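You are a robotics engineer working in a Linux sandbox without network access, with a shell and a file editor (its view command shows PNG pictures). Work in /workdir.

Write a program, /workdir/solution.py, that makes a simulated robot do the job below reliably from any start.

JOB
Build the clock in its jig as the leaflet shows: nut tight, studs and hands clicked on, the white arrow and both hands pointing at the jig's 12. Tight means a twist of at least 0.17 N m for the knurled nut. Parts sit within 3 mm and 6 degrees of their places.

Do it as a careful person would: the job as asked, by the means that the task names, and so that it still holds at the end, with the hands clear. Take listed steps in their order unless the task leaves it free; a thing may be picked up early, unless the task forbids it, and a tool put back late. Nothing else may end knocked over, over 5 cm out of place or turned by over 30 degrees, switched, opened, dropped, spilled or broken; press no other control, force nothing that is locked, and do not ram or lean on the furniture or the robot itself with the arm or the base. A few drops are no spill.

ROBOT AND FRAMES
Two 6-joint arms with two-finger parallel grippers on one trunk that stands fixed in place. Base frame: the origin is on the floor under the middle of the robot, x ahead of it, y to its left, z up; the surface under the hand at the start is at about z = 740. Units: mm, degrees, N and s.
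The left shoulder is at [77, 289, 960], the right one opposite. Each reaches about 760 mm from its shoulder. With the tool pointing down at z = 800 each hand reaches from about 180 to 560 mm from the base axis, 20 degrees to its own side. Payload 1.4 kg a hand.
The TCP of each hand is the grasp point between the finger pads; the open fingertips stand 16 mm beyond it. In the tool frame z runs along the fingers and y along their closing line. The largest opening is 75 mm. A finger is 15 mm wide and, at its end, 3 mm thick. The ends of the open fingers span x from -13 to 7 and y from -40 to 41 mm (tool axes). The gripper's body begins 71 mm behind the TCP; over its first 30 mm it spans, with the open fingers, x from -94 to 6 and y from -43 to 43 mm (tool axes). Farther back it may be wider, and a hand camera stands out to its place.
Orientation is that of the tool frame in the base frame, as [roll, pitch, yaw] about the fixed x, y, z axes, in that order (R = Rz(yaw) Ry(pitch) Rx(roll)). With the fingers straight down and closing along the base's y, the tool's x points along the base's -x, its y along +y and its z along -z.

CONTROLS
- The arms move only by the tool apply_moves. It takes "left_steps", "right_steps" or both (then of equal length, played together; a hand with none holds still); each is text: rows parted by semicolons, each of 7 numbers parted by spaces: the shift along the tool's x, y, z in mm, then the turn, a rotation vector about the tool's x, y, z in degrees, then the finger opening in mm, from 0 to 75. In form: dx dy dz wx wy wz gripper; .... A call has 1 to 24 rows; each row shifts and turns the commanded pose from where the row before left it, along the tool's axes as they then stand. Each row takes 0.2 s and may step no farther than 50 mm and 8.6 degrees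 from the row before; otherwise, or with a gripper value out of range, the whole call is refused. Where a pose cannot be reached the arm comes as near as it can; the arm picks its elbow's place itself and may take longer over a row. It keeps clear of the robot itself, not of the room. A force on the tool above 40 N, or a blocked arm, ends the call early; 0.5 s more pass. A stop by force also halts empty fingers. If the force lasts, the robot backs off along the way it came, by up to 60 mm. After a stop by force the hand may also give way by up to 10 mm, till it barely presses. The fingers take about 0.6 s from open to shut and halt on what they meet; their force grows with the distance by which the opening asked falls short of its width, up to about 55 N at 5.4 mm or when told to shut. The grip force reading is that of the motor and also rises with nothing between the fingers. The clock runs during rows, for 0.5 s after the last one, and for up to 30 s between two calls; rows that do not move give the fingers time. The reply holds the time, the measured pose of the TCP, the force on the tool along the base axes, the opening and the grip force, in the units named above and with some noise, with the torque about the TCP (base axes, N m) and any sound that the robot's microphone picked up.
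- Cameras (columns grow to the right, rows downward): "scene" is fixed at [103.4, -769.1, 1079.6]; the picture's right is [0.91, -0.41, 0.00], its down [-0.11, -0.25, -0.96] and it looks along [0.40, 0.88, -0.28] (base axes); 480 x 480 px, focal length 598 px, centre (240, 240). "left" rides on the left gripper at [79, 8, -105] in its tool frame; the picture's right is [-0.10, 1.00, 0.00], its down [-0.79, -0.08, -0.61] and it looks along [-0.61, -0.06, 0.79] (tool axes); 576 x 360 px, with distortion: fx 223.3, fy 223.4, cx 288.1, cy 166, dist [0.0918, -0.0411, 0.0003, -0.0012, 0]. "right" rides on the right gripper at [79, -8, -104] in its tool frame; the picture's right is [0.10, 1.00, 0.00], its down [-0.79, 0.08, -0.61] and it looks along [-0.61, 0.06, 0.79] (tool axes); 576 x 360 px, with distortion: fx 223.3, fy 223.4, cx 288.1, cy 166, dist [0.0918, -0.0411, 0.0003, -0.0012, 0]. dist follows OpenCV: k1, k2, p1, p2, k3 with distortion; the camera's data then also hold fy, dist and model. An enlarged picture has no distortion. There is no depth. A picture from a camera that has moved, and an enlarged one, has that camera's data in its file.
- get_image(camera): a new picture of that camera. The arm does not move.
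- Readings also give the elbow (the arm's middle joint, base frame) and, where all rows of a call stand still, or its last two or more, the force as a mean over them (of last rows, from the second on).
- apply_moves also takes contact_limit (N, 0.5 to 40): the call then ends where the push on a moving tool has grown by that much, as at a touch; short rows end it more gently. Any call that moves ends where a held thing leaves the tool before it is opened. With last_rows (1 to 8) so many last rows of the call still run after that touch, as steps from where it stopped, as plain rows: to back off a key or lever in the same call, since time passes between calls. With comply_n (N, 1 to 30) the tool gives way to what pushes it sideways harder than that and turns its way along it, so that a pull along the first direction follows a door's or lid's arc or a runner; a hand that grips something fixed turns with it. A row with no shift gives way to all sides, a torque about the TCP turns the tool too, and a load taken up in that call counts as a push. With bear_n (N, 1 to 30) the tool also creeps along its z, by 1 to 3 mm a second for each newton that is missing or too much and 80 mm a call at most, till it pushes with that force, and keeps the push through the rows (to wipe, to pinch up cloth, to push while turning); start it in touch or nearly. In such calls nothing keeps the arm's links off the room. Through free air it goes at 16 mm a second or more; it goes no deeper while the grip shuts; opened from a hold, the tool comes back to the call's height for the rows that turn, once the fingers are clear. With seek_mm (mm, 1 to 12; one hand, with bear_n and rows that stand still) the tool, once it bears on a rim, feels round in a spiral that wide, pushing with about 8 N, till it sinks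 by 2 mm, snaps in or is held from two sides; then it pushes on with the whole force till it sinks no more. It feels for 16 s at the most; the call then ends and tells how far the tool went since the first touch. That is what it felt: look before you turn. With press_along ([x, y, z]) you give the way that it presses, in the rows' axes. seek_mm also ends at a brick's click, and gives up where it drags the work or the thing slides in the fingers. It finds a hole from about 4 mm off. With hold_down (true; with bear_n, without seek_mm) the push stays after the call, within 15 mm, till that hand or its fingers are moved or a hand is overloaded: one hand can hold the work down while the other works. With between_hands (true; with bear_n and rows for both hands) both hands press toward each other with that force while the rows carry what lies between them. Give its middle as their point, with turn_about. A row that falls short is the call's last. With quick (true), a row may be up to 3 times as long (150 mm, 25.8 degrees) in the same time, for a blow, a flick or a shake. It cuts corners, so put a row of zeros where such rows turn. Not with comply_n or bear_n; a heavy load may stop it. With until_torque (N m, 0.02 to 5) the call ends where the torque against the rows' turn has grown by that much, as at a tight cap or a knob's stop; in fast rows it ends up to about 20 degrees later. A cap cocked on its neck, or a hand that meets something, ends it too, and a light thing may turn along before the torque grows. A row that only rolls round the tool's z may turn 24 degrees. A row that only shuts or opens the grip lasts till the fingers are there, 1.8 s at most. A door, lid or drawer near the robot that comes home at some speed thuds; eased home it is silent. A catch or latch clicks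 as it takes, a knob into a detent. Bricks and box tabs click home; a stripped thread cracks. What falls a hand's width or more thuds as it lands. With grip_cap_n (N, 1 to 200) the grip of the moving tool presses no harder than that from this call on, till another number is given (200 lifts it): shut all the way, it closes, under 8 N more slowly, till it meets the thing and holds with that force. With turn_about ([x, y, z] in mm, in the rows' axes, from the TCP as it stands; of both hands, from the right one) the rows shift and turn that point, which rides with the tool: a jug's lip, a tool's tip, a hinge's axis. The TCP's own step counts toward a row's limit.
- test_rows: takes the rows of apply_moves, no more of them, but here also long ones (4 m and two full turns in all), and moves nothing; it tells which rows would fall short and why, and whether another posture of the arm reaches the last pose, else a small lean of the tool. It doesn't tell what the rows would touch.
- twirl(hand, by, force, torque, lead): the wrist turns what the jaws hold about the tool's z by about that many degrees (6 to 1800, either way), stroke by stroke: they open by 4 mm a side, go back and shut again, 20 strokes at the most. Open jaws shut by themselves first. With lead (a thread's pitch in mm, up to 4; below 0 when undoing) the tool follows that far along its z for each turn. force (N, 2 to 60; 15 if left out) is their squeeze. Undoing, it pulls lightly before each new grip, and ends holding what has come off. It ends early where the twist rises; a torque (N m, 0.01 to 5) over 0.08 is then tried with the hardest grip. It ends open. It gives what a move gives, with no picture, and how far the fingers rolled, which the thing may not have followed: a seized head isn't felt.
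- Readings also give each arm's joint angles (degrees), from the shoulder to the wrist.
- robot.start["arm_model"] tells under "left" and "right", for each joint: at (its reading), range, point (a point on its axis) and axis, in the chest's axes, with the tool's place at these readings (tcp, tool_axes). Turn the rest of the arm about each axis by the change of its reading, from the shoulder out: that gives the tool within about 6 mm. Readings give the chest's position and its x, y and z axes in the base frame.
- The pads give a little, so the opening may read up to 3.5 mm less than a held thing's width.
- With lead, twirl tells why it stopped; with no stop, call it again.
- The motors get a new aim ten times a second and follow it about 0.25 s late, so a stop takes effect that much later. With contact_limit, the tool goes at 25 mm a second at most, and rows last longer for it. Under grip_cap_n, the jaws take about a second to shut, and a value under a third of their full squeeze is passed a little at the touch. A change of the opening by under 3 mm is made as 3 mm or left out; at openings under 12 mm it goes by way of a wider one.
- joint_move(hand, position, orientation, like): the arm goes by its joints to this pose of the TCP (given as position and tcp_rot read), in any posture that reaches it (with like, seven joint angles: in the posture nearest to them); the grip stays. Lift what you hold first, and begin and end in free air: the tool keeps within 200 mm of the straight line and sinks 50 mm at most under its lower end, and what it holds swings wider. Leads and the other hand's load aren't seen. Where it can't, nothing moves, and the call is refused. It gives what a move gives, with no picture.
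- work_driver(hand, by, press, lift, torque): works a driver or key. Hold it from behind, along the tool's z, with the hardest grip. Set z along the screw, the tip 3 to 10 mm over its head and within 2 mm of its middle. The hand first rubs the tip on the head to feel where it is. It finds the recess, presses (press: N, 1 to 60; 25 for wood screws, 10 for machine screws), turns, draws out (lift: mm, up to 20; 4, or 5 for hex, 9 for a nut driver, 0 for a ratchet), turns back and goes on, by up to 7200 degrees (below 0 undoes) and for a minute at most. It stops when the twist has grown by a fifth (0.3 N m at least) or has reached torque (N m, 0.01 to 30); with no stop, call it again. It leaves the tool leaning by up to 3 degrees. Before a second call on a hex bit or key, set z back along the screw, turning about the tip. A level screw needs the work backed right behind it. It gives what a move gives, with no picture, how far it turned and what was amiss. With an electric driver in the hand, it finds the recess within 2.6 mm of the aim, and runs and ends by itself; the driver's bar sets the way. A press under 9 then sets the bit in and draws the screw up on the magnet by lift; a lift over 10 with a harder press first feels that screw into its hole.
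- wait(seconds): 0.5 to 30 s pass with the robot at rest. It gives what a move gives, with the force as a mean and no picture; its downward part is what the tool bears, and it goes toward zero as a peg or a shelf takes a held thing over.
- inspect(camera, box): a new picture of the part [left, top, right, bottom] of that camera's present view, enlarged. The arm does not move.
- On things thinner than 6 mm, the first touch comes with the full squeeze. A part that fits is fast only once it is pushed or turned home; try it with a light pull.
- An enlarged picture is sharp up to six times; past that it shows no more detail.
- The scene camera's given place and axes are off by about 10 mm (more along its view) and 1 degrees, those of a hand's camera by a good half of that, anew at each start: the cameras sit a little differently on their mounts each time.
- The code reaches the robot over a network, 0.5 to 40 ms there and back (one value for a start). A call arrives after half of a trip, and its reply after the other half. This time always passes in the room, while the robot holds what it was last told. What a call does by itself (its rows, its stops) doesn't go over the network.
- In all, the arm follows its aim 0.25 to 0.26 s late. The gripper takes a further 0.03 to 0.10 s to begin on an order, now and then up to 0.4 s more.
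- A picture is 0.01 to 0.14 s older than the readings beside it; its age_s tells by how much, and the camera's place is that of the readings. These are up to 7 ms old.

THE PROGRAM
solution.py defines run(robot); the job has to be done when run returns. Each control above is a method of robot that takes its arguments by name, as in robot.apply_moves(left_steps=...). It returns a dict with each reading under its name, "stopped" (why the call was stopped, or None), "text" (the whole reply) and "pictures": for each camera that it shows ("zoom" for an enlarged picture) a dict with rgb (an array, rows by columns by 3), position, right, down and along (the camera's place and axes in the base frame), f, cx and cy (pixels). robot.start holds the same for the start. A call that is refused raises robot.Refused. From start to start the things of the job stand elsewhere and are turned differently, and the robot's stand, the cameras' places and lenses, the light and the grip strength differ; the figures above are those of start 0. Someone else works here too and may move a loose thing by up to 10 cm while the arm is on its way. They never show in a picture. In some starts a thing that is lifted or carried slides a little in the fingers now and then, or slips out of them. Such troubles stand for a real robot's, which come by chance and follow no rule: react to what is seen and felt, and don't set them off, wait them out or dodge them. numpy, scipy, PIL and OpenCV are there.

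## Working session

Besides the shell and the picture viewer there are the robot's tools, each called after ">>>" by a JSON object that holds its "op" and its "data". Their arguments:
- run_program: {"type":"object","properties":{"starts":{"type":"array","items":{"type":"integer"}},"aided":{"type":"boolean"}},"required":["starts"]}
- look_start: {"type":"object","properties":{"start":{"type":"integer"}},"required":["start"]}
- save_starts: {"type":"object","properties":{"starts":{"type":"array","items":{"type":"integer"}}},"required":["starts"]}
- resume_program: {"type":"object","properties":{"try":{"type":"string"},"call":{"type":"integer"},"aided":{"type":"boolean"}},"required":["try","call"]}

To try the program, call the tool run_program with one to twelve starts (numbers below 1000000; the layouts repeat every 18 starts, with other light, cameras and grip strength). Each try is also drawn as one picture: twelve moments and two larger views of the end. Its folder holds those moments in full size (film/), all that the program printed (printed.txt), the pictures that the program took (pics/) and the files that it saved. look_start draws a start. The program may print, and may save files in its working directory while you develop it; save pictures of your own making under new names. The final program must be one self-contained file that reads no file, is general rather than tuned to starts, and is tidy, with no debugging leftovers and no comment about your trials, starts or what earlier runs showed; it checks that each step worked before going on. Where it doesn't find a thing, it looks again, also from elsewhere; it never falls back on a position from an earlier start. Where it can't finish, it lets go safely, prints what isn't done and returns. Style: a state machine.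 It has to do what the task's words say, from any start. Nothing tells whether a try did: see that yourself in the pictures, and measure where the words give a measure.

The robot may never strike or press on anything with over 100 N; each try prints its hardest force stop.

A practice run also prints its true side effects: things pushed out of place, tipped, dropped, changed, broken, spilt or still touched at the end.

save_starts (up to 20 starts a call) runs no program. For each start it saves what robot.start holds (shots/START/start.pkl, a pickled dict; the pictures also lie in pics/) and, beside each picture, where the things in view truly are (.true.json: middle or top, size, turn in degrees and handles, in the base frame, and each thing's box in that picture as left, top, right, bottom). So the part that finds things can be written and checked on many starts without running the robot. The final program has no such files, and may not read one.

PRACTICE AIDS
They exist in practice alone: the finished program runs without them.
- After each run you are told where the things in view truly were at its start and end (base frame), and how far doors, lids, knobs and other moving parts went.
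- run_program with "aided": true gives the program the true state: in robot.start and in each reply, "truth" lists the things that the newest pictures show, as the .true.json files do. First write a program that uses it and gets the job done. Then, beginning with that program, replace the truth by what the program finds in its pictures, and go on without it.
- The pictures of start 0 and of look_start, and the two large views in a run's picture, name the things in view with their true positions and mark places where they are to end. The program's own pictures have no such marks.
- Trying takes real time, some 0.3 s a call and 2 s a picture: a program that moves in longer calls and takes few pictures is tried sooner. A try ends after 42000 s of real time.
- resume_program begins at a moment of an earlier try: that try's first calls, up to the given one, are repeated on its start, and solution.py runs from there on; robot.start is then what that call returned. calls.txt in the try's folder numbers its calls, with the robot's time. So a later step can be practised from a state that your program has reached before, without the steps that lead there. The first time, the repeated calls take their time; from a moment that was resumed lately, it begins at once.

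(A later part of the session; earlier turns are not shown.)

```bash
cd /workdir && cat src/grip.py src/job.py
```

```text
# ---------------------------------------------------------------- taking and leaving a part

class Lost(Trouble):
    """The part is no longer between the fingers."""


class Grip:
    """One arm's hold on one part, from picking it up to letting it go."""

    def __init__(self, cell, part, grasp):
        self.cell, self.arm, self.part, self.kind = cell, grasp.arm, part, part.kind
        self.planned = self.taken = self.held = inverse(grasp.pose) @ grasp.rest.pose
        self.askew = abs(self.planned[1, 2]) > 0.1

    def look(self, guess, radius, spread, slide, yaws=(0,)):
        axes = guess @ rz(bearing((inverse(guess) @ self.arm.pose())[:, 1]) - 90)
        view = self.cell.look(self.arm, self.kind.shape, guess, radius + 6, self.part)
        return locate(view, self.kind.shape, [guess @ rz(yaw) for yaw in yaws], radius, spread, 3, slide, axes)

    def holding(self):
        return -4 - 4 * self.askew < self.arm.gap - self.kind.width < 2 + 6 * self.askew

    def watch(self):
        """Sees how the part sits between the fingers."""
        if not self.holding():
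            raise Lost(f'the {self.kind.name} is not between the fingers')
        guess = self.arm.pose() @ self.taken
        yaws = (0, -5, 5, -10, 10, -15, 15) if self.kind.pointed else (0,)
        match = self.look(guess, 7, [2, 0.3, 2, 0.5, 5, 8 * self.kind.pointed + 0.1], self.arm.camera(), yaws)
        self.part.pose = match.pose if match.score > 0.4 and match.seen > 0.15 else guess
        self.held = inverse(self.arm.pose()) @ self.part.pose

    def pick(self):
        arm, part, kind = self.arm, self.part, self.kind
        pose = part.pose @ inverse(self.planned)
        to_floor = abs(lowest(pose, TIP) - lowest(part.pose, kind.shape.corners)) < 1
        for _ in range(3):
            arm.reach(arm.arc_over(pose, 6 * to_floor), 1.5, 3 if to_floor else 1.5, 3)
            match = self.look(part.pose, 4, [2, 2, 1, 0.3, 0.3, 2], SAME)
            if match.score < 0.35:
                raise Trouble(f'the {kind.name} has moved')
            part.pose, before = match.pose, pose
            pose = shift(*at(part.pose @ inverse(self.planned)) - at(pose)) @ pose
            if np.linalg.norm(at(pose) - at(before)) < 2:
                break
        if to_floor:
            arm.lower(pose[2, 3] - 3)
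        arm.set_opening(0, grip_cap_n=kind.squeeze)
        if not self.holding():
            raise Lost(f'the fingers missed the {kind.name}')
        self.held = self.taken = shift(*(at(inverse(arm.pose()) @ part.pose) - at(self.planned)) * [1, 0, 1]) @ self.planned
        arm.load, arm.snapped = part, False
        arm.glide(raised(pose, HOVER), 7)

    def placing(self, grasp, place):
        """The tool's pose that puts the part, as it is now held, to this place: upright if the arm allows."""
        foot = [0, 0, self.kind.shape.corners[:, 2].min()]
        for share in (1, 0.75) if self.kind.pointed and grasp.rest.base else (1, 0.6, 0.3, 0):
            pose = grasp.pose @ from_step(share * to_step(self.planned @ inverse(self.held)))
            pose = shift(*apply(place, foot) - apply(pose @ self.held, foot)) @ pose
            sunk = lowest(place, self.kind.body) - min(lowest(pose @ self.held, self.kind.body), lowest(pose, TIP))
            pose = raised(pose, 0 if grasp.rest.base else sunk)
            if share == 0 or all(self.cell.free(self.arm, raised(pose, height), self.arm.gap, -1)
                                 for height in (4, self.kind.entry + 12)):
                return pose
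        raise Trouble(f'the {self.kind.name} has turned too far between the fingers')

    def lay(self, grasp):
        """Sets the part down on a flat top."""
        self.cell.go(self.arm, raised(grasp.pose, HOVER))
        self.watch()
        pose = self.placing(grasp, grasp.rest.pose)
        self.arm.reach(self.arm.arc_over(pose, 8), 2, 3, 2)
        self.arm.lower(pose[2, 3] - 2)

    def work_in(self, goal):
        """Wiggles the part down as far as it goes; returns how far it is left above its seat."""
        arm, before = self.arm, np.inf
        height = arm.pose()[2, 3] - goal[2, 3]
        while height < before - 2.5:
            before = height
            arm.settle(raised(goal, max(height - 8, -3)), swings=6)
            if arm.pose()[2, 3] - goal[2, 3] > max(before - 2.5, self.kind.home - 1.5) and not arm.snapped:
                arm.stir(raised(goal, before - 1), 3, 3)
            height = arm.pose()[2, 3] - goal[2, 3]
            if height < self.kind.home or arm.snapped:
                return 0
        return height

    def insert(self, grasp):
        """Brings the part into its hole or onto the shaft, by eye and then by feel."""
        arm, base, entry = self.arm, grasp.rest.base, self.kind.entry
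        place = inverse(base.pose) @ grasp.rest.pose
        self.cell.go(arm, raised(grasp.pose, entry + 25))
        goal, lead = grasp.pose, 4 * self.kind.slides
        for _ in range(4):
            arm.reach(raised(goal, entry + 11), tries=1)
            self.watch()
            goal = self.placing(grasp, self.cell.refit(arm, base) @ place)
            arm.reach(arm.arc_over(raised(goal, entry - lead), 7 + lead), 0.8, 3, 2)
            arm.lower(goal[2, 3] + entry - 3 - lead)
            if self.work_in(goal) <= (entry - 5) * self.kind.slides:
                return goal
        raise Trouble(f'the {self.kind.name} does not find its place on the {base.name}')

    def press(self, goal):
        """Pushes ever harder till the part is heard to snap."""
        for force in (7, 11, 15, 19, 24, 30):
            if not self.arm.snapped:
                self.arm.settle(goal, (0, 0, -force), 3)
        self.arm.glide(goal)

    def release(self):
        arm = self.arm
        arm.relax()
        if arm.load:
            self.part.pose, arm.load = arm.pose() @ self.held, None
        arm.set_opening(self.kind.opening)

    def let_go(self):
        self.release()
        self.arm.glide(raised(self.arm.pose(), HOVER), 7)

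    def unhook(self, goal):
        """Lifts a ring that hangs on the shoulder of the thread and lets it slide down anew."""
        arm, shoulder = self.arm, raised(goal, self.kind.entry + THREAD_TOP - PIN_TOP)
        arm.reach(raised(shoulder, -5))
        arm.set_opening(0, grip_cap_n=self.kind.squeeze)
        found = self.holding()
        if found:
            arm.settle(raised(shoulder, 6))
        self.let_go()
        return found


class Fitter:
    """Brings loose parts to their seats, one grasp at a time, and looks at the outcome of each."""

    def __init__(self, cell):
        self.cell, self.finder, self.planner = cell, Finder(cell), Planner(cell)

    def loose(self, kind):
        return [part for part in self.finder.parts(kind) if not part.seated]

    def look_for(self, kind, near, most=30):
        count = len(self.loose(kind))
        self.finder.search([kind], near, lambda: len(self.loose(kind)) > count, most)

    def misfit(self, arm, part, base, place):
        """How the part lies against its place on the base, as a step; None if it is not seen there."""
        guess = self.cell.refit(arm, base) @ place
        view = self.cell.look(arm, part.shape, guess, 12, part)
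        play = 1.5 if part.kind is MOVEMENTS else 0.1
        match = best_of(fit(view, part.shape, raised(guess, height) @ rz(yaw), [play, play, 2, play, play, 4])
                        for height in (0, 2, -2, 4) for yaw in ((0, -5, 5) if part.kind.pointed else (0,)))
        return to_step(inverse(guess) @ match.pose) if match.score > 0.4 else None

    def is_seated(self, arm, part, base, place):
        step = self.misfit(arm, part, base, place)
        if part.kind.snaps and arm.snapped:
            return True
        return step is not None and step[2] < part.kind.proud and np.hypot(*step[3:5]) < 3.5

    def seat(self, grip, leave):
        """Puts the held part into its seat, lets go, and looks whether it is home."""
        kind, base = grip.kind, leave.rest.base
        place = inverse(base.pose) @ leave.rest.pose
        goal = grip.insert(leave)
        if kind.snaps:
            grip.press(goal)
        grip.let_go()
        for _ in range(7):
            if self.is_seated(grip.arm, grip.part, base, place):
                grip.part.pose, grip.part.seated = base.pose @ place, True
                base.mounted.append(grip.part)
            if grip.part.seated or not (kind.slides and grip.unhook(goal)):
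                break

    def transfer(self, part, take, leave):
        """One grasp: takes the part from where it lies and leaves it at the next rest."""
        grip = Grip(self.cell, part, take)
        try:
            grip.pick()
            if leave.rest.base is None:
                grip.lay(leave)
            elif leave.rest.base is self.cell.tray:
                grip.insert(leave)
            else:
                return self.seat(grip, leave)
        except Trouble as trouble:
            print(f'Trying again: {trouble}.')
            self.planner.mishaps.append(leave.pose if take.arm.load else take.pose)
            if take.arm.load and grip.holding():
                take.arm.glide(raised(take.arm.pose(), HOVER), 7)
                grip.lay(take)
            if isinstance(trouble, Displaced):
                raise
        grip.let_go()

    def install(self, kind, base, places):
        """Seats one part of this kind at one of the places on the base, and returns it."""
        cell, part = self.cell, None
        for _ in range(14):
            if part not in cell.things:
                if not self.loose(kind):
                    self.look_for(kind, part.middle() if part else at(cell.tray.pose))
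                if not self.loose(kind):
                    raise Trouble(f'no loose {kind.name} is to be seen')
                part = max(self.loose(kind), key=lambda part: part.score - lean_of(part.pose) / 300)
            take, leave = self.planner.route(part, [Rest(base.pose @ place, base) for place in places])[:2]
            arm, expected = take.arm, part.pose
            arm.opening = kind.opening
            cell.go(arm, raised(take.pose, HOVER))
            arm.reach(raised(take.pose, HOVER - 10), tries=1)
            if self.finder.confirm(arm, part) and alike(kind, part.pose, expected):
                self.transfer(part, take, leave)
                if part.seated:
                    return part
                self.finder.confirm(arm, part)
            if part not in cell.things:
                self.look_for(kind, part.middle(), 3)
        raise Trouble(f'a {kind.name} does not get to its place')


def alike(kind, pose, other):
    """Whether a grasp that was planned for one pose of a part serves for the other."""
    axes = [0, 2] if kind.pointed else [2]
    return np.linalg.norm(at(pose) - at(other)) < 7 and np.abs(pose - other)[:3, axes].max() < 0.2


# ---------------------------------------------------------------- the state machine

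class State(enum.Enum):
    """The steps in the leaflet's order; each value says what is undone as long as the step is."""
    SURVEY = 'the table is not surveyed'
    PARTS = 'the parts are not found'
    MOVEMENT = 'the movement is not in its nest'
    GASKET = 'the gasket is not on the shaft'
    FACE = 'the face is not on the shaft'
    ARROW = "the arrow does not point at the jig's 12"
    WASHER = 'the washer is not on the shaft'
    NUT = 'the nut is not on the thread'
    TIGHTEN = 'the nut is not tight'
    QUARTER_STUDS = 'not all quarter studs are clicked on'
    HOUR_STUDS = 'not all hour studs are clicked on'
    HOUR_HAND = 'the hour hand is not clicked on'
    MINUTE_HAND = 'the minute hand is not clicked on'
    CHECK = 'the finished clock has not passed its check'
    DONE = None


class Job:
    """Runs each state till it has seen that its step worked; after trouble it recovers and tries again."""

    TRIES = 5

    def __init__(self, robot):
        self.robot, self.cell = robot, Cell(robot)
        self.fitter = Fitter(self.cell)
        self.state, self.seated = State.SURVEY, {}

    def run(self):
        order, failures = list(State), collections.Counter()
        while self.state is not State.DONE and failures[self.state] < self.TRIES:
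            try:
                if failures[self.state]:
                    self.recover()
                getattr(self, self.state.name.lower())()
                self.state = order[order.index(self.state) + 1]
            except (Trouble, self.robot.Refused) as trouble:
                print(f'{self.state.name}: {trouble}.')
                failures[self.state] += 1
        self.withdraw()
        undone = [state.value for state in order[order.index(self.state):-1]]
        print(f"Not done: {'; '.join(undone)}." if undone else 'The clock is built.')

    def withdraw(self):
        """Lets go of whatever the hands hold and takes them clear of the work."""
        for arm in sorted(self.cell.arms, key=lambda arm: arm.pose()[2, 3]):
            try:
                arm.anchor()
                arm.load = None
                arm.set_opening(arm.gap + 12)
                arm.glide(raised(arm.pose(), HOVER))
                self.cell.park(arm)
            except (Trouble, self.robot.Refused) as trouble:
                print(f'While withdrawing: {trouble}.')

    def recover(self):
        """Clears the hands and finds the jig and the tray anew."""
        cell = self.cell
        self.withdraw()
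        if self.state is not State.SURVEY:
            for arm, thing in ((cell.right, cell.tray), (cell.left, cell.jig)):
                thing.move(level(discover(cell, arm, thing.name, at(thing.pose), thing)[1].pose, TABLE))
            view_face(cell, cell.left)

    def mount(self, kind, base, height):
        if kind not in self.seated:
            place = rz(yaw_of(self.cell.jig.pose) - yaw_of(base.pose)) @ shift(z=height)
            self.seated[kind] = self.fitter.install(kind, base, [place])

    def mount_studs(self, kind, hours):
        face = self.cell.face
        while empty := [hour for hour in hours if hour not in self.seated]:
            part = self.fitter.install(kind, face, [FACE_HOLES[hour] for hour in empty])
            self.seated[min(empty, key=lambda hour: apart(at(face.pose @ FACE_HOLES[hour]), at(part.pose)))] = part

    def face_in_jig(self):
        """The step from the face's place in the jig to where it is seen."""
        cell = self.cell
        face = view_face(cell, cell.left)
        jig = cell.refit(cell.left, cell.jig, 20, range(-12, 13, 3))
        cell.face.move(level(face, cell.face.pose[2, 3]))
        return to_step(inverse(raised(jig, POST_TOP)) @ face)

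    def survey(self):
        survey(self.cell)

    def parts(self):
        finder = self.fitter.finder
        finder.search(KINDS, apply(self.cell.tray.pose, [160, -180, 0]),
                      lambda: all(len(finder.parts(kind)) >= kind.count for kind in KINDS), 8)

    def movement(self):
        self.mount(MOVEMENTS, self.cell.jig, PLATE_TOP)

    def gasket(self):
        self.mount(GASKETS, self.seated[MOVEMENTS], CASE_TOP)

    def face(self):
        cell = self.cell
        if apart(at(view_face(cell, cell.left)), at(cell.jig.pose)) > 8:
            FaceCarrier(cell, self.seated[MOVEMENTS]).transfer()
        step = self.face_in_jig()
        if np.abs(step[:3]).max() > 7 or lean_of(from_step(step)) > 2:
            raise Trouble('the face does not lie on the posts')
        cell.face.pose = level(cell.face.pose, TABLE + POST_TOP)
        cell.jig.mounted.append(cell.face)

    def arrow(self):
        for _ in range(14):
            off = yaw_of(from_step(self.face_in_jig()))
            if abs(off) < 1.2:
                return
            nudge_face(self.cell, np.clip(-off, -60, 60))
        raise Trouble('the face does not turn to the 12')

    def washer(self):
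        self.mount(WASHERS, self.cell.face, FACE_TOP)

    def nut(self):
        self.mount(NUTS, self.cell.face, FACE_TOP + 8)

    def tighten(self):
        nut = self.seated[NUTS]
        arm = tighten_nut(self.cell, nut, self.seated[WASHERS])
        if not self.fitter.is_seated(arm, nut, self.cell.face, shift(z=FACE_TOP + 2)):
            raise Trouble('the nut does not bear on the washer')
        self.face_in_jig()

    def quarter_studs(self):
        self.mount_studs(QUARTER_STUDS, range(0, 12, 3))

    def hour_studs(self):
        self.mount_studs(HOUR_STUDS, [hour for hour in range(12) if hour % 3])

    def hour_hand(self):
        self.mount(HOUR_HANDS, self.cell.face, 19)

    def minute_hand(self):
        self.mount(MINUTE_HANDS, self.cell.face, 28)

    def check(self):
        cell = self.cell
        if abs(self.face_in_jig()[5]) > 5:
            raise Trouble(State.ARROW.value)
        for part in cell.face.mounted:
            step = self.fitter.misfit(cell.left, part, cell.face, inverse(cell.face.pose) @ part.pose)
            print(part.name, step)


def run(robot):
    Job(robot).run()
```

```bash
cd /workdir && cat src/face.py src/dev.py; cat exp/h.py; cat sm.sh lg.sh; cat exp/lib3.py
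```

```text
# ---------------------------------------------------------------- the face

def rim_grasp(side):
    """The tool's pose against the face when it holds the rim, with the camera to this side."""
    return shift(-84, 0, FACE_TOP / 2) @ ry(90) @ rz(90 * side)


def view_face(cell, arm):
    """Looks at the face from above till its arrow shows; returns its pose as seen."""
    face = cell.face
    for turn, tilt in ((0, -10), (45, 0), (-45, 0), (80, 10), (-80, 10)):
        cell.face_toward(arm, at(face.pose), 340, turn, tilt)
        view = cell.look(arm, FACE, face.pose, 50, face)
        match = locate(view, FACE, [face.pose @ rz(yaw) for yaw in range(0, 30, 3)], 110, [10, 10, 5, 3, 3, 3])
        view = cell.look(arm, FACE, match.pose, -25, face)
        pose, contrast = view.facing(fit(view, FACE, match.pose, [5, 5, 5, 3, 3, 3]).pose, ARROW, 30)
        match = best_of([fit(view, FACE, pose, [5, 5, 5, 3, 3, 3])])
        if match.score > 0.5 and contrast > 8:
            face.move(level(match.pose, face.pose[2, 3]))
            return match.pose
    raise Trouble('the arrow of the face is not to be seen')


class FaceCarrier:
    """Carries the face by its rim in the left hand, while the right camera guides it onto the shaft."""

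    def __init__(self, cell, movement):
        self.cell, self.arm, self.movement, self.held = cell, cell.left, movement, None

    def best_hold(self, centre, side, pitches, gap, lift):
        """The best heading and pitch at which the hand can hold the face there, come, go and lift."""
        cell, arm, found = self.cell, self.arm, []
        for heading, (rank, pitch) in itertools.product(range(-140, 141, 4), enumerate(pitches)):
            frame = shift(*centre) @ rz(heading)
            on_stand = centre[2] < TABLE + STAND_TOP + 10
            pose = frame @ (shift(-84) @ ry(pitch) @ shift(84) if on_stand else ry(pitch)) @ rim_grasp(side)
            poses = np.array([pose, pose @ shift(z=-48), raised(pose, lift), raised(pose @ shift(z=-48), 70)])
            space = room(arm.solve_roughly(poses)).min()
            if space > 2 and (on_stand or heading < 25):
                found.append((min(space, 16) - 1.5 * rank - abs(heading + 40) / 40, poses))
        for merit, poses in sorted(found, key=lambda entry: -entry[0]):
            if all(cell.free(arm, pose, gap, 3, [cell.face]) for pose in poses):
                return merit, poses[0]
        return -np.inf, None

    def plan(self):
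        ways = []
        for side in BOTH:
            first, take = self.best_hold(at(self.cell.face.pose), side, (14, 11, 17, 8), 26, 130)
            second, leave = self.best_hold(apply(self.movement.pose, THREAD_TOP * UP), side, (6, 8, 4, 10, 12), 14, 80)
            ways.append((first + second, side, take, leave))
        merit, side, take, leave = max(ways, key=lambda way: way[0])
        if merit == -np.inf:
            raise Trouble('no grasp brings the face to the jig')
        self.held = inverse(rim_grasp(side)) @ rz(yaw_of(self.cell.face.pose) - bearing(take[:, 2]))
        return take, leave

    def watch(self):
        """Sees with the right camera where the face truly hangs."""
        if not 4 < self.arm.gap < 8:
            raise Lost('the face is not between the fingers')
        guess = self.arm.pose() @ self.held
        view = self.cell.right.look(at(guess), 190)
        view.cover(gripper(6), self.arm.pose(), 4)
        match = locate(view, FACE, [guess @ rz(yaw) for yaw in (0, -4, 4, -8, 8, -12, 12)], 30, [5, 5, 5, 3, 3, 3])
        match = fit(view, FACE, match.pose, [5, 5, 5, 3, 3, 3], (14, 10, 7, 5, 3, 2, 2))
        if match.score < 0.42:
            raise Trouble('the right camera does not make out the face')
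        self.held = inverse(self.arm.pose()) @ match.pose

    def take(self, pose):
        cell, arm = self.cell, self.arm
        arm.opening = 26
        cell.take_to(arm, raised(pose @ shift(z=-48), 25))
        arm.reach(pose @ shift(z=-48), tries=1)
        before = cell.face.pose
        pose = cell.refit(arm, cell.face, 14) @ inverse(before) @ pose
        arm.reach(pose @ shift(z=-40), 3, 2, 2)
        arm.glide(pose, 6)
        arm.settle(pose, swings=5)
        arm.set_opening(0, grip_cap_n=200)
        if not 4 < arm.gap < 8:
            raise Lost('the fingers missed the face')
        arm.load = cell.face

    def carry(self, pose):
        arm = self.arm
        arm.glide(raised(arm.pose(), TABLE + 170 - arm.pose()[2, 3]), 8)
        goal = arm.solve(pose)
        arm.travel(list(np.linspace(arm.aim, goal, 3 + int(np.abs(goal - arm.aim).max() / 3))))

    def thread(self, pose, shaft):
        """Lowers the face over the shaft till it sits on the thread."""
        arm = self.arm

        def over(height):
            return shift(*apply(shaft, height * UP) - at(pose @ self.held)) @ pose

        def offset():
            self.watch()
            return apply(inverse(shaft), at(arm.pose() @ self.held))

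        arm.reach(raised(pose, 45), tries=1)
        self.watch()
        for _ in range(4):
            for _ in range(4):
                arm.reach(over(PIN_TOP + 8), 1, 3, 2)
                if np.hypot(*offset()[:2]) < 1.4:
                    break
            arm.settle(over(THREAD_TOP + 2))
            if offset()[2] < PIPE_TOP + 3:
                arm.settle(over(THREAD_TOP - 6), (0, 0, -1))
                if offset()[2] > THREAD_TOP - 2:
                    arm.stir(over(THREAD_TOP - 4), 1, 2)
                return
        raise Trouble('the face does not go onto the shaft')

    def let_go(self):
        arm = self.arm
        arm.relax()
        if arm.load:
            self.cell.face.pose, arm.load = level(arm.pose() @ self.held, TABLE + STAND_TOP), None
        arm.set_opening(14)
        arm.glide(arm.pose() @ shift(z=-48), 4)
        arm.glide(raised(arm.pose(), 80))

    def transfer(self):
        cell, right, movement = self.cell, self.cell.right, self.movement
        take, leave = self.plan()
        cell.face_toward(right, apply(movement.pose, 40 * UP), 400, 30, 20)
        place = inverse(cell.jig.pose) @ movement.pose
        guess = cell.refit(right, cell.jig) @ place
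        view = cell.look(right, MOVEMENT, guess, 10, movement)
        shaft = locate(view, MOVEMENT, [guess], 3, [1, 1, 0.1, 0.05, 0.05, 2]).pose
        try:
            self.take(take)
            self.carry(raised(leave, 80))
            self.thread(leave, shaft)
        except Trouble:
            if self.arm.load and self.arm.gap > 4:
                self.carry(raised(take, 130))
                self.arm.glide(raised(take, 15), 6)
            raise
        finally:
            self.let_go()


def nudge_face(cell, turn):
    """Turns the face on its shaft by drawing the side of the shut fingers along its rim."""
    arm, centre, ways = cell.left, shift(*at(cell.face.pose)), []
    angles = np.linspace(-turn / 2, turn / 2, 4 + int(abs(turn) / 3))
    for middle, heading, tilt in itertools.product(range(0, 360, 10), (90, -90), (0, 15, 30)):
        finger = pinch((104.5, 0, -4), heading, tilt)
        space = room(arm.solve_roughly(np.array([centre @ rz(middle + a) @ finger for a in angles[[0, -1]]]))).min()
        ways.append((min(space, 25) - tilt / 2 - apart(at(centre @ rz(middle) @ finger), at(arm.foot)) / 50, middle, finger))
    for _, middle, finger in sorted(ways, key=lambda way: -way[0]):
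        frames = [centre @ rz(middle + angle) for angle in angles]
        if all(cell.free(arm, frame @ shift(5) @ finger, 0, 8, [cell.face]) for frame in frames[::2] + frames[-1:]):
            break
    else:
        raise Trouble('the fingers do not get at the rim of the face')
    pushes = [-2.6 * frame[:3, 0] for frame in frames]
    arm.set_opening(0, grip_cap_n=20)
    cell.go(arm, frames[0] @ shift(10, 0, 30) @ finger)
    arm.reach(frames[0] @ shift(6) @ finger, 2, 2, 2)
    arm.settle(frames[0] @ finger, pushes[0], 4)
    path = [arm.solve(frame @ finger) + arm.bias for frame in frames]
    swing = arm.swing(path[0]) / 2
    arm.send([joints + arm.lean(joints, push) + swing * (-1) ** i for i, (joints, push) in enumerate(zip(path, pushes))])
    arm.settle(frames[-1] @ finger, pushes[-1], 4)
    arm.settle(frames[-1] @ shift(10) @ finger, swings=2)
    arm.glide(frames[-1] @ shift(10, 0, 60) @ finger)


# ---------------------------------------------------------------- the nut

TIGHT = 0.35                # N m; twice what is asked, as the reading holds some friction


def nut_stroke(cell, nut, point):
    """The arm and the poses of the longest easy stroke, clockwise round the nut."""
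    ways = []
    for arm, tilt in itertools.product(cell.arms, range(0, 46, 5)):
        headings = bearing(point - at(arm.foot)) + np.arange(120, -121, -7.5)
        poses = np.array([pinch(point, heading, tilt) for heading in headings])
        easy = room(arm.solve_roughly(poses)) > 5
        easy[easy] = [cell.free(arm, pose, NUTS.opening, 2, [nut]) for pose in poses[easy]]
        for good, run in itertools.groupby(range(len(poses)), key=lambda i: easy[i]):
            run = list(run)
            spare = max(0, len(run) - 25) // 2
            ways += [(min(len(run), 25) - abs(tilt - 10) / 5, arm, poses[run[spare:spare + 25]])] * int(good)
    if not ways:
        raise Trouble('no hand gets at the nut')
    return max(ways, key=lambda way: way[0])[1:]


def tighten_nut(cell, nut, washer):
    """Runs the nut down stroke by stroke, till it bears on the washer and stops the wrist twice."""
    seat = inverse(cell.face.pose) @ raised(washer.pose, 2)
    nut.pose = cell.face.pose @ seat
    arm, poses = nut_stroke(cell, nut, at(nut.pose) + 4 * UP)
    middle = poses[len(poses) // 2]
    arm.opening = NUTS.opening
    cell.go(arm, raised(middle, HOVER))
    arm.reach(middle, tries=1)
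    stops, back = 0, poses[len(poses) // 2::-1]
    for _ in range(round(3600 / 7.5 / len(poses)) + 2):
        arm.send([arm.solve(pose) + arm.bias for pose in back])
        arm.reach(poses[0], 2, 2.5, 2)
        arm.set_opening(0, grip_cap_n=45)
        if abs(arm.gap - NUTS.width) > 3:
            raise Trouble('the fingers missed the nut')
        path = [arm.solve(pose) + arm.bias for pose in poses[1:]]
        try:
            arm.send([joints + arm.lean(joints, (0, 0, -2)) for joints in path], until_torque=TIGHT)
            stops, back = 0, poses[::-1]
        except Trouble as trouble:
            if 'torque' not in str(trouble):
                raise
            stops, back = stops + 1, poses[np.abs(poses - arm.pose())[:, :3, :3].sum(axis=(1, 2)).argmin()::-1]
        arm.set_opening(NUTS.opening)
        if stops >= 2:
            arm.relax()
            arm.glide(raised(arm.pose(), HOVER), 7)
            return arm
    raise Trouble('the nut does not get tight')


# ================================================================ DEV HARNESS (not part of the final program)
import os, pickle, sys, time, traceback
cv2.setNumThreads(1)
try:
    import ctypes, glob as _g
    for _l in _g.glob(os.path.dirname(np.__file__)+'/../numpy.libs/libscipy_openblas*'): ctypes.CDLL(_l).scipy_openblas_set_num_threads64_(1)
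except Exception as e: print(e)
np.set_printoptions(precision=2, suppress=True, linewidth=200)
class Dev:
    calls=0; t=0; pics=0; f=None; robot=None; t0=time.time(); overlays=True
def say(*a):
    if Dev.f is None: Dev.f=open('log.txt','w',buffering=1)
    print('%4d %5.0f'%(Dev.calls,Dev.t),*[('%.2f'%x if isinstance(x,(float,np.floating)) else x) for x in a],file=Dev.f)
class Spy:
    def __init__(s,robot): s.r=robot; s.start=robot.start; s.Refused=robot.Refused; Dev.robot=s
    def __getattr__(s,name):
        def call(**k):
            Dev.calls+=1; r=getattr(s.r,name)(**k); Dev.t=r.get('t',Dev.t); Dev.last=r
            if name not in('inspect','get_image'):
                extra=[l for l in r['text'].split('\n') if l.strip() and not l.startswith(('left_','right_','t:','chest')) and 'joints allow a turn' not in l]
                if extra: say('   >>',name,' | '.join(extra)[:400])
            return r
        return call
def _names(): return {id(v):k for k,v in globals().items() if isinstance(v,Shape) or type(v).__name__=='Kind'}
def save(obj,tag=''):
    N=_names(); 
    class P(pickle.Pickler):
        def persistent_id(s,o):
            if o is Dev.robot: return 'robot'
            if isinstance(o,type) and globals().get(o.__name__) is o and o.__module__==Spy.__module__: return o.__name__
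            return N.get(id(o))
    with open('ck_%d.pkl'%Dev.calls,'wb') as f: P(f).dump(obj)
    say('== checkpoint',tag,'real %.0f cpu %.0f'%(time.time()-Dev.t0,time.process_time()))
def restore(path):
    if not path.endswith('.pkl'):
        import glob
        st=Dev.robot.start; best=[]
        for lg in glob.glob(path+'*/log.txt'):
            for l in open(lg):
                if '== checkpoint' in l and abs(float(l.split()[1])-st['t'])<12:
                    f=os.path.dirname(lg)+'/ck_%s.pkl'%l.split()[0]; c=restore(f).cell
                    best.append((sum(np.linalg.norm(at(a.as_read(a.joints))-st[a.side+'_position']) for a in c.arms),f))
        path=min(best)[1]; say('resuming',min(best))
    class U(pickle.Unpickler):
        def persistent_load(s,k): return Dev.robot if k=='robot' else globals()[k]
    if 'ck_' in path: Dev.calls=int(path.split('_')[-1][:-4])
    return U(open(path,'rb')).load()
_vinit=View.__init__
def _vi(s,arm,picture): _vinit(s,arm,picture); s.rgb=picture['rgb']; s.call=Dev.calls
View.__init__=_vi
def overlay(v,items,text='',name=''):
    im=v.rgb[:,:,::-1].copy(); im[cv2.Canny(v.clear*255,1,2)>0]=(0,160,0)
    for (sh,T),col in zip(items,itertools.cycle([(255,0,255),(0,0,255),(0,255,0)])):
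        im[v.index(v.project(v.outline(sh,T)[0]))]=col
    cv2.putText(im,'%d %s'%(v.call,text),(4,350),0,.55,(0,0,255),1); os.makedirs('o',exist_ok=True)
    cv2.imwrite('o/%04d%s.jpg'%(v.call,name),im,[cv2.IMWRITE_JPEG_QUALITY,93,cv2.IMWRITE_JPEG_SAMPLING_FACTOR,cv2.IMWRITE_JPEG_SAMPLING_FACTOR_444])
_fit,_best=fit,best_of; _of={}
def fit(view,shape,*a,**k):
    m=_fit(view,shape,*a,**k); views=[view]
    if len(_of)>300: _of.pop(next(iter(_of)))
    _of[id(m.pose)]=(views,shape,m); return m
def best_of(ms):
    m=_best(list(ms))
    if id(m.pose) in _of:
        views,shape,_=_of[id(m.pose)]; n=_names().get(id(shape),'?'); who=sys._getframe(1).f_code.co_name
        if who=='locate': who=sys._getframe(2).f_code.co_name
        say('   see',who,n,'%.2f/%.2f'%(m.score,m.seen),at(m.pose).round(1),'yaw %.1f lean %.1f'%(yaw_of(m.pose),lean_of(m.pose)))
        with open('views.pkl','ab') as f: pickle.dump((who,n,m.pose,m.score,[pack(v) for v in views]),f)
        if Dev.overlays: overlay(views[-1],[(shape,m.pose)],'%s %s %.2f'%(who,n,m.score),n)
    _of.clear(); return m

def pack(v): return dict(call=v.call,eye=v.eye,tool=v.tool,focal=v.focal,centre=v.centre,side=v.arm.side,joints=v.joints,gap=v.arm.gap,clear=cv2.imencode('.png',v.clear)[1],rgb=cv2.imencode('.jpg',v.rgb,[cv2.IMWRITE_JPEG_QUALITY,97,cv2.IMWRITE_JPEG_SAMPLING_FACTOR,cv2.IMWRITE_JPEG_SAMPLING_FACTOR_444])[1])
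#!/bin/bash
# sm.sh RUN : troubles and states of each start
cd /workdir; for d in $(ls -d runs/$1_* | sort -V); do echo "## $d: $(grep 'checkpoint STATE' $d/log.txt | awk '{printf "%s@%s ", substr($6,1,4), $1}') $(tail -1 $d/log.txt | sed 's/  */ /g')"; grep -E "PRINT|Error|leant|thud|stopped|refus" $d/log.txt | grep -v "for development" | sed -e 's/  */ /g' | cut -c1-${W:-130} | head -${N:-14}; done
#!/bin/bash
# lg.sh RUN_startN [from] [to] [exclude]  : compact log between two call numbers
cd /workdir; awk -v a=${2:-0} -v b=${3:-99999} '($1+0>=a && $1+0<=b) || $1+0==0' runs/$1/log.txt | sed -e 's/  */ /g' -e 's/\[ /[/g' -e 's/ \]/]/g' -e 's/^ *\([0-9]*\) [0-9]* /\1 /' | grep -vE "${4:-zzzz}" | cut -c1-${W:-170}
import os,sys,pickle,glob,time
os.environ['OPENBLAS_NUM_THREADS']='1'
exec(''.join(open('/workdir/src/%s.py'%p).read() for p in open('/workdir/src/ORDER').read().split()))
np.set_printoptions(precision=2,suppress=True,linewidth=200)
class FakeArm:
    def __init__(s,d): s.d=d; s.joints=d['joints']; s.side=d['side']; s.gap=d['gap']
    def camera(s): return s.d['eye']
    def pose(s): return s.d['tool']
def unpack(d):
    rgb=cv2.imdecode(d['rgb'],1); v=View(FakeArm(d),dict(rgb=rgb,f=d['focal'],cx=d['centre'][0]+.5,cy=d['centre'][1]+.5)); v.clear=cv2.imdecode(d['clear'],0); v.rgb=rgb; v.call=d['call']; return v
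def seen(run):
    out={}
    with open('/workdir/runs/%s/views.pkl'%run,'rb') as f:
        while True:
            try: who,n,pose,score,vs=pickle.load(f)
            except EOFError: return out
            out[vs[0]['call']]=(who,n,pose,score,vs[0])
def draw(v,items,text=''):
    im=v.rgb[:,:,::-1].copy()
    for (sh,T),col in zip(items,itertools.cycle([(255,0,255),(0,0,255),(0,255,0)])):
        im[v.index(v.project(v.outline(sh,T)[0]))]=col
    cv2.putText(im,'%d %s'%(v.call,text),(4,350),0,.55,(0,0,255),1); return im
def crop(v,sh,T,text='',half=70,k=3):
    c=v.project(apply(T,sh.middle)); half=int(sh.radius*1.3*v.scale(at(T))); k=150/half
    M=np.array([[k,0,150-k*c[0]],[0,k,150-k*c[1]]]); im=cv2.warpAffine(v.rgb[:,:,::-1].copy(),M,(300,300),flags=cv2.INTER_CUBIC)
    for p in v.project(v.outline(sh,T)[0])@M[:,:2].T+M[:,2]: cv2.circle(im,tuple(int(x) for x in p.round()),1,(255,0,255),-1)
    cv2.putText(im,'%d %s'%(v.call,text),(4,292),0,.45,(0,0,255),1); return im
def sheet(ims,cols=5):
    ims=ims+[ims[0]*0]*(-len(ims)%cols); cv2.imwrite('/workdir/view/a.png',np.vstack([np.hstack(ims[i:i+cols]) for i in range(0,len(ims),cols)]))
def P(p): return '%s y%.0f l%.1f'%(at(p).round(1),yaw_of(p),lean_of(p))
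```

```bash
cd /workdir && ./lg.sh 048_start0 677 900 "reach|settle|stir|opening|lower" | head -120; cat exp/r1.py; cat exp/m7.py; cat exp/lib2.py
```

```text
677 see refit JIG 0.79/0.34 [498.8 139.7 738.9] yaw 0.2 lean 0.2
677 == checkpoint STATE QUARTER_STUDS real 763 cpu 9
677 == checkpoint install quarter stud real 763 cpu 9
677 ROUTE quarter stud [443.4 -126.4 754.3] y-0 l0.1 l@[443. -126. 754.] h-50 t25 > l@[499. 56. 788.] h-29 t25 face
681 recognise quarter stud True 0.80/0.71/1.00 [444.6 -126.8 754.6] y-2 l0.1
683 see look QUARTER_STUD 0.81/1.00 [443.8 -127. 754.6] yaw -2.4 lean 0.1
689 see look QUARTER_STUD 0.80/0.58 [497. 57.1 802.9] yaw 20.7 lean 0.9
689 held vs plan [-0.7 -0. -0.6] [0.1 0.4 -0.1]
690 see refit FACE 0.88/0.43 [497.2 141. 782.9] yaw 0.9 lean 0.2
693 LANDED l [-0.2 0.4 3.5] F [-1.4 0.5 1.6] gap 14.5
694 WORKED quarter stud 0.0 l [0.5 -1.1 0.2] F [-1.9 0.9 1.9] gap 14.5
698 >> apply_moves heard: snap
703 see refit FACE 0.87/0.41 [497.5 141. 783.7] yaw 0.8 lean 0.2
704 see misfit QUARTER_STUD 0.82/1.00 [498.7 57. 789.4] yaw -89.5 lean 0.2
704 MISFIT quarter stud [0.04 -0.01 -0.25 -0.01 0. -0.35]
704 == checkpoint install quarter stud real 835 cpu 10
704 ROUTE quarter stud [365.5 -163.1 756.8] y0 l0.0 l@[366. -163. 757.] h-60 t20 > l@[496. 225. 788.] h-9 t20 face
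708 recognise quarter stud True 0.77/0.66/1.00 [367.1 -162.6 756.9] y-1 l0.0
712 see look QUARTER_STUD 0.74/0.98 [366.9 -163.1 756.4] yaw -1.3 lean 0.1
718 see look QUARTER_STUD 0.89/0.55 [495.4 225.2 802.5] yaw 50.9 lean 1.5
718 held vs plan [-1.5 -0.1 1.1] [-0.1 0.9 0.]
719 see refit FACE 0.91/0.65 [497.7 141.8 782.9] yaw 0.8 lean 0.0
722 LANDED l [-0.7 -0.6 3.4] F [-1.3 0.4 -0.1] gap 14.4
723 >> apply_moves heard: snap
723 WORKED quarter stud 0.0 l [0.9 -0.9 -1.1] F [-1.5 0. 1.8] gap 14.4
728 see refit FACE 0.92/0.63 [497.9 141. 784.] yaw 0.5 lean 0.1
729 see misfit QUARTER_STUD 0.86/1.00 [497.1 225. 789.9] yaw 91.1 lean 0.1
729 MISFIT quarter stud [-0.09 0.02 -0.14 0.01 -0. 0.55]
729 == checkpoint install quarter stud real 887 cpu 11
729 ROUTE quarter stud [260.4 -216. 747.8] y-179 l90.1 r@[260. -216. 748.] h1 t-20 > r@[323. -75. 757.] h40 t50 tray > l@[323. -75. 757.] h-60 t10 tray > l@[414. 140. 788
735 recognise quarter stud True 0.71/0.65/1.00 [260.7 -215.8 747.6] y-179 l90.2
737 see look QUARTER_STUD 0.70/1.00 [260.4 -215.7 748.7] yaw -168.6 lean 90.5
744 see look QUARTER_STUD 0.77/0.81 [318.4 -79.3 772.1] yaw 39.7 lean 21.4
744 held vs plan [1.3 0. 1.9] [0. 1.1 0.2]
745 see refit TRAY 0.69/0.48 [367.7 -141.3 740.7] yaw -0.4 lean 0.3
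747 LANDED r [0.9 2.3 5.9] F [-2.7 -2.9 7.1] gap 14.4
749 WORKED quarter stud 0.0 r [-2.4 -1.2 3.2] F [-1.3 -0.5 4.8] gap 14.4
753 recognise quarter stud False 0.44/0.23/1.00 [327.4 -71.1 762.5] y-141 l40.0
782 recognise quarter stud True 0.57/0.34/1.00 [328.8 -73.5 765.] y4 l90.0
784 ROUTE quarter stud [280.4 -69.2 747.8] y1 l90.0 r@[280. -69. 748.] h0 t0 > r@[335. 105. 748.] h60 t5 > r@[335. 105. 748.] h60 t45 > r@[324. -119. 757.] h70 t-25 tray 
790 recognise quarter stud True 0.73/0.62/1.00 [281.9 -68.2 747.4] y-2 l90.1
792 see look QUARTER_STUD 0.73/1.00 [281.9 -68.1 747.8] yaw -66.9 lean 90.1
798 see look QUARTER_STUD 0.83/0.53 [337.8 104.1 786.7] yaw 56.3 lean 95.4
798 held vs plan [-0.1 0.1 3.7] [-0. 0. -0.1]
805 recognise quarter stud True 0.76/0.66/1.00 [336.5 106.2 748.4] y52 l90.0
805 ROUTE quarter stud [336.5 106.2 748.4] y52 l90.0 r@[336. 106. 748.] h60 t45 > r@[324. -119. 757.] h70 t-25 tray > l@[324. -119. 757.] h-60 t10 tray > l@[414. 140. 788
809 recognise quarter stud True 0.77/0.69/1.00 [335.1 105.4 749.4] y59 l90.1
813 see look QUARTER_STUD 0.77/1.00 [334.4 105.5 749.8] yaw 60.0 lean 90.2
820 see look QUARTER_STUD 0.76/0.48 [323.4 -119.2 773.9] yaw -110.5 lean 17.0
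820 held vs plan [0.5 -0. 1.] [-0. 3.1 -0.]
821 see refit TRAY 0.80/0.41 [367.1 -142.2 741.6] yaw -0.3 lean 0.3
824 LANDED r [-0. -0.2 3.3] F [-2.7 -0.9 3.4] gap 14.5
826 WORKED quarter stud 0.0 r [0.4 0.7 3.4] F [0.3 2.5 2.8] gap 14.5
830 recognise quarter stud True 0.71/0.64/1.00 [323. -120.4 756.7] y-1 l0.1
830 ROUTE quarter stud [323. -120.4 756.7] y-1 l0.1 l@[323. -120. 757.] h-61 t10 > l@[414. 140. 788.] h-29 t10 face
837 recognise quarter stud True 0.73/0.65/1.00 [322.7 -118.4 757.] y1 l0.0
839 see look QUARTER_STUD 0.76/1.00 [323. -117.9 757.3] yaw 0.7 lean 0.1
845 see look QUARTER_STUD 0.85/0.50 [412.7 140.9 802.] yaw 30.5 lean 2.8
845 held vs plan [-0.5 0. 0.4] [-0.1 2.5 -0.1]
846 see refit FACE 0.90/0.58 [497.6 142.4 783.4] yaw 0.6 lean 0.2
849 LANDED l [-0.8 -0.5 1.8] F [-0.7 0.4 1.3] gap 14.4
850 WORKED quarter stud 0.0 l [-0.2 -0.2 0.7] F [-0.8 0.6 2.] gap 14.4
853 >> apply_moves heard: snap
858 see refit FACE 0.90/0.52 [497.7 142.3 784.2] yaw 0.4 lean 0.2
859 see misfit QUARTER_STUD 0.83/1.00 [413.6 141.7 789.8] yaw -179.9 lean 0.2
859 MISFIT quarter stud [0.01 0.03 -0.15 0.01 0. -0.35]
859 == checkpoint install quarter stud real 1129 cpu 21
859 ROUTE quarter stud [328.8 -73.5 765.] y4 l90.0 l@[329. -74. 765.] h-157 t-25 > l@[411. -120. 757.] h-50 t45 tray > l@[411. -120. 757.] h-50 t20 tray > l@[582. 143. 78
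864 recognise quarter stud False 0.44/0.27/1.00 [327.7 -71.1 762.3] y-137 l40.0
879 recognise quarter stud True 0.55/0.31/1.00 [326.3 -72. 764.9] y40 l90.0
880 ROUTE quarter stud [326.3 -72. 764.9] y40 l90.0 r@[326. -72. 765.] h39 t45 > r@[323. -120. 757.] h70 t-25 tray > l@[323. -120. 757.] h-60 t20 tray > l@[582. 143. 788.
884 recognise quarter stud False 0.39/0.29/1.00 [327.2 -69.6 765.3] y69 l90.0
890 recognise quarter stud True 0.52/0.35/1.00 [319. -76.4 765.] y22 l90.0
893 ROUTE quarter stud [319. -76.4 765.] y22 l90.0 l@[319. -76. 765.] h24 t-25 > l@[411. -120. 757.] h-50 t45 tray > l@[411. -120. 757.] h-50 t20 tray > l@[582. 143. 788.
900 recognise quarter stud False 0.39/0.29/1.00 [323.3 -75.6 766.9] y-180 l180.0
exec(open('/workdir/exp/lib3.py').read())
S=seen('048_start0'); g=S[1001][2]; ims=[]; kind=QUARTER_STUDS
for c in (753,782,864,879,884,890,900,932,942,986,1001,1064,681,708,735,790,805,830):
    v=unpack(S[c][4]); out=[]; spot=apply(S[c][2],[0,0,5]); fl=lowest(S[c][2],kind.shape.corners)
    guesses=[shift(*spot[:2],fl)@s for s in kind.stances()]
    st=scan(v,QUARTER_STUD,guesses,10,1.1,5,SAME)+[s for g in (guesses[0],guesses[-1]) for s in scan(v,QUARTER_STUD,[g],10,1.1,1,SAME)]
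    key=lambda m:m.evidence*m.score
    ms=sorted((fit(v,QUARTER_STUD,s,[4,4,1,.3,.3,6]) for s in st),key=key)
    fr=[fit(v,QUARTER_STUD,m.pose,[4,4,1.5,25,25,10],(14,12,10,7,7,5,3,2,2)) for m in ms]
    m=max(fr,key=key)
    print(c,*['%.2f/%.2f %4.1f y%.0f l%.0f |'%(m.score,m.weakest,key(m),bearing(m.pose[:,2]),lean_of(m.pose)) for m in (ms[-1],fr[-1],max(fr[-3:],key=key),m)]); ims.append(crop(v,QUARTER_STUD,m.pose))
sheet(ims[:12],6)
exec(open('/workdir/exp/lib2.py').read())
def mkcell(places):
    c=Cell.__new__(Cell); c.things=[]; places=dict(places,stand=level(places['face'],TABLE)@rz(-yaw_of(places['face'])))
    for n,p in places.items(): t=Thing(n,LANDMARKS[n].shape,p); setattr(c,n,t); c.things.append(t)
    return c
if __name__=='__main__':
  rows=[]; ALL={}; LOG=[]
  for s in range(12):
    places,T,out,res=data(s); c=mkcell(places); F=Finder(c); t0=time.time(); n=[0]; ims=[]
    rec=F.recognise; last=[]
    look=c.look
    def lk(*a): v=look(*a); last[:]=[v]; return v
    c.look=lk
    def r2(arm,kind,spot,*a):
        n[0]+=1; m=rec(arm,kind,spot,*a)
        if m and F.vacant(Part(kind,m).middle(),3):
            v=last[0]; p=apply(m.pose,kind.shape.middle); h=int(v.scale(p)*kind.shape.radius*1.3); im=cv2.getRectSubPix(draw(v,[(kind.shape,m.pose)]),(2*h,2*h),tuple(map(float,v.project(p))))
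            im=cv2.resize(im,(88,88),interpolation=cv2.INTER_AREA); cv2.putText(im,'%d %d %d'%(m.score*100,m.weakest*100,lean_of(m.pose)),(2,12),0,.42,(0,0,255),1); ims.append((KINDS.index(kind),im))
        return m
    F.recognise=r2; cr=F.credible
    def c2(v,k,m,sn):
        r=cr(v,k,m,sn); LOG.append((s,k.name,r,round(m.score,2),round(m.weakest,2),round(m.seen,2),at(m.pose).round(),round(lean_of(m.pose)),v.tint(apply(m.pose,k.body)).round())); return r
    F.credible=c2
    for p,ds in out:
        pan=Pan(ds); pl=pan.look; pan.look=lambda q,w: unpack(ds[1]) if w==250 else pl(q,w)
        F.comb(pan,p,KINDS)
    P=[t for t in c.things if isinstance(t,Part)]; ALL[s]=(places,[(KINDS.index(p.kind),p.pose,p.score) for p in P])
    print(s,[len(F.parts(k)) for k in KINDS],'zooms',n,'%.0fs'%(time.time()-t0),end=' ')
    for t in T:
        if 'jig' in t['name'] or 'face' in t['name']: continue
        q=[p for p in P if p.name in t['name'] and apart(p.middle(),t['p'])<14]
        if not q: print('MISS',t['name'],t['p'].round(),end=' ')
        elif abs(lean_of(q[0].pose)-(t.get('tilt') or 0))>8: print('LEAN',t['name'],t.get('tilt'),round(lean_of(q[0].pose)),end=' ')
        elif 'movement' in t['name']: print('yaw',round(wrap(yaw_of(q[0].pose)-t['yaw']-90)),end=' ')
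    print()
    ims=[i for k,i in sorted(ims,key=lambda x:x[0])]; rows.append(np.hstack((ims+[np.zeros((88,88,3),np.uint8)]*21)[:21]))
  cv2.imwrite('view/a.png',np.vstack(rows)); pickle.dump(ALL,open('exp/found.pkl','wb'))
  for l in LOG:
    if not l[2] and l[3]>.45 and l[4]>.22 and l[5]>.8 or (l[2] and 'hand' in l[1] and l[0]%3==0): print(*l)
exec(open('/workdir/exp/lib.py').read())
class Pan:
    """all pictures of one vantage merged; look() emulates Arm.look"""
    def __init__(s,ds):
        s.d=ds[0]; s.F=ds[2]['focal']; k=s.F/ds[0]['focal']; s.c=(ds[0]['centre']+.5)*k-.5; size=(round(576*k),round(360*k))
        s.im=np.zeros((size[1],size[0],3),np.uint8); s.fine=np.zeros(size[::-1],np.uint8)
        for i,d in enumerate(ds):
            k=s.F/d['focal']; M=np.c_[k*np.eye(2),s.c-k*d['centre']]; im=cv2.imdecode(d['rgb'],1)
            o=np.floor(M[:,2]).astype(int).clip(0); M[:,2]-=o; sub=s.im[o[1]:o[1]+int(362*k),o[0]:o[0]+int(578*k)]; sz=sub.shape[1::-1]
            m=cv2.warpAffine(np.pad(np.ones(np.array(im.shape[:2])-4,np.uint8),2),M,sz,flags=0)>0
            new=cv2.warpAffine(im,M,sz,flags=cv2.INTER_CUBIC)[m]; sub[m]=np.clip(new*(sub[m].mean()/new.mean() if i else 1),0,255)
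            if i>1: s.fine[o[1]:o[1]+sz[1],o[0]:o[0]+sz[0]][m]=1
        s.joints=s.d['joints']; s.side=s.d['side']; s.gap=75; s.clear=cv2.erode(cv2.imdecode(s.d['clear'],0),np.ones((13,13)))
    def camera(s): return s.d['eye']
    def pose(s): return s.d['tool']
    def sharp(s,p):
        l=apply(inverse(s.camera()),p); u=(l[:2]/l[2]*s.F+s.c).astype(int)
        return 50<u[0]<s.im.shape[1]-50 and 50<u[1]<s.im.shape[0]-50 and s.fine[u[1]-45:u[1]+45,u[0]-45:u[0]+45].mean()>.99 and s.clear[u[1]*358//s.im.shape[0],u[0]*576//s.im.shape[1]]>0
    def look(s,p,width,masked=True):
        l=apply(inverse(s.camera()),p); f=float(np.clip(360*l[2]/width,223,s.F)); k=s.F/f; w,h=round(576*k),round(360*k); w=min(w,s.im.shape[1]); h=min(h,s.im.shape[0])
        o=np.clip(l[:2]/l[2]*s.F+s.c-[w/2,h/2],0,np.array(s.im.shape[1::-1])-[w,h]).astype(int)
        rgb=cv2.resize(s.im[o[1]:o[1]+h,o[0]:o[0]+w],(576,360),interpolation=cv2.INTER_AREA); c=(s.c+.5-o)/k
        v=View(s,dict(rgb=rgb,f=f,cx=c[0],cy=c[1])); v.rgb=rgb; v.cover(gripper(75),v.tool,2+f/300); return v
def data(s):
    places,T,out=pickle.load(open(f'/workdir/runs/039_start{s}/data.pkl','rb')); g=lambda n:np.array([t for t in T if n in t['name']][0]['centre'][:2])
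    A=np.array([g('jig'),g('face'),g('washer'),g('gasket')])@[1,1j]; B=np.array([apply(places['jig'],[10,0,0]),at(places['face']),apply(places['tray'],[-27,-122,0]),apply(places['tray'],[38,-122,0])])[:,:2]@[1,1j]
    r=((B-B.mean())*np.conj(A-A.mean())).sum(); r/=abs(r); U=[]
    for t in T:
        z=(np.array(t['centre'][:2])@[1,1j]-A.mean())*r+B.mean(); t['p']=np.array([z.real,z.imag,t['centre'][2]])
        if not any(np.linalg.norm(u['p']-t['p'])<4 for u in U): U.append(t)
    return places,U,out,np.abs((A-A.mean())*r+B.mean()-B)
```

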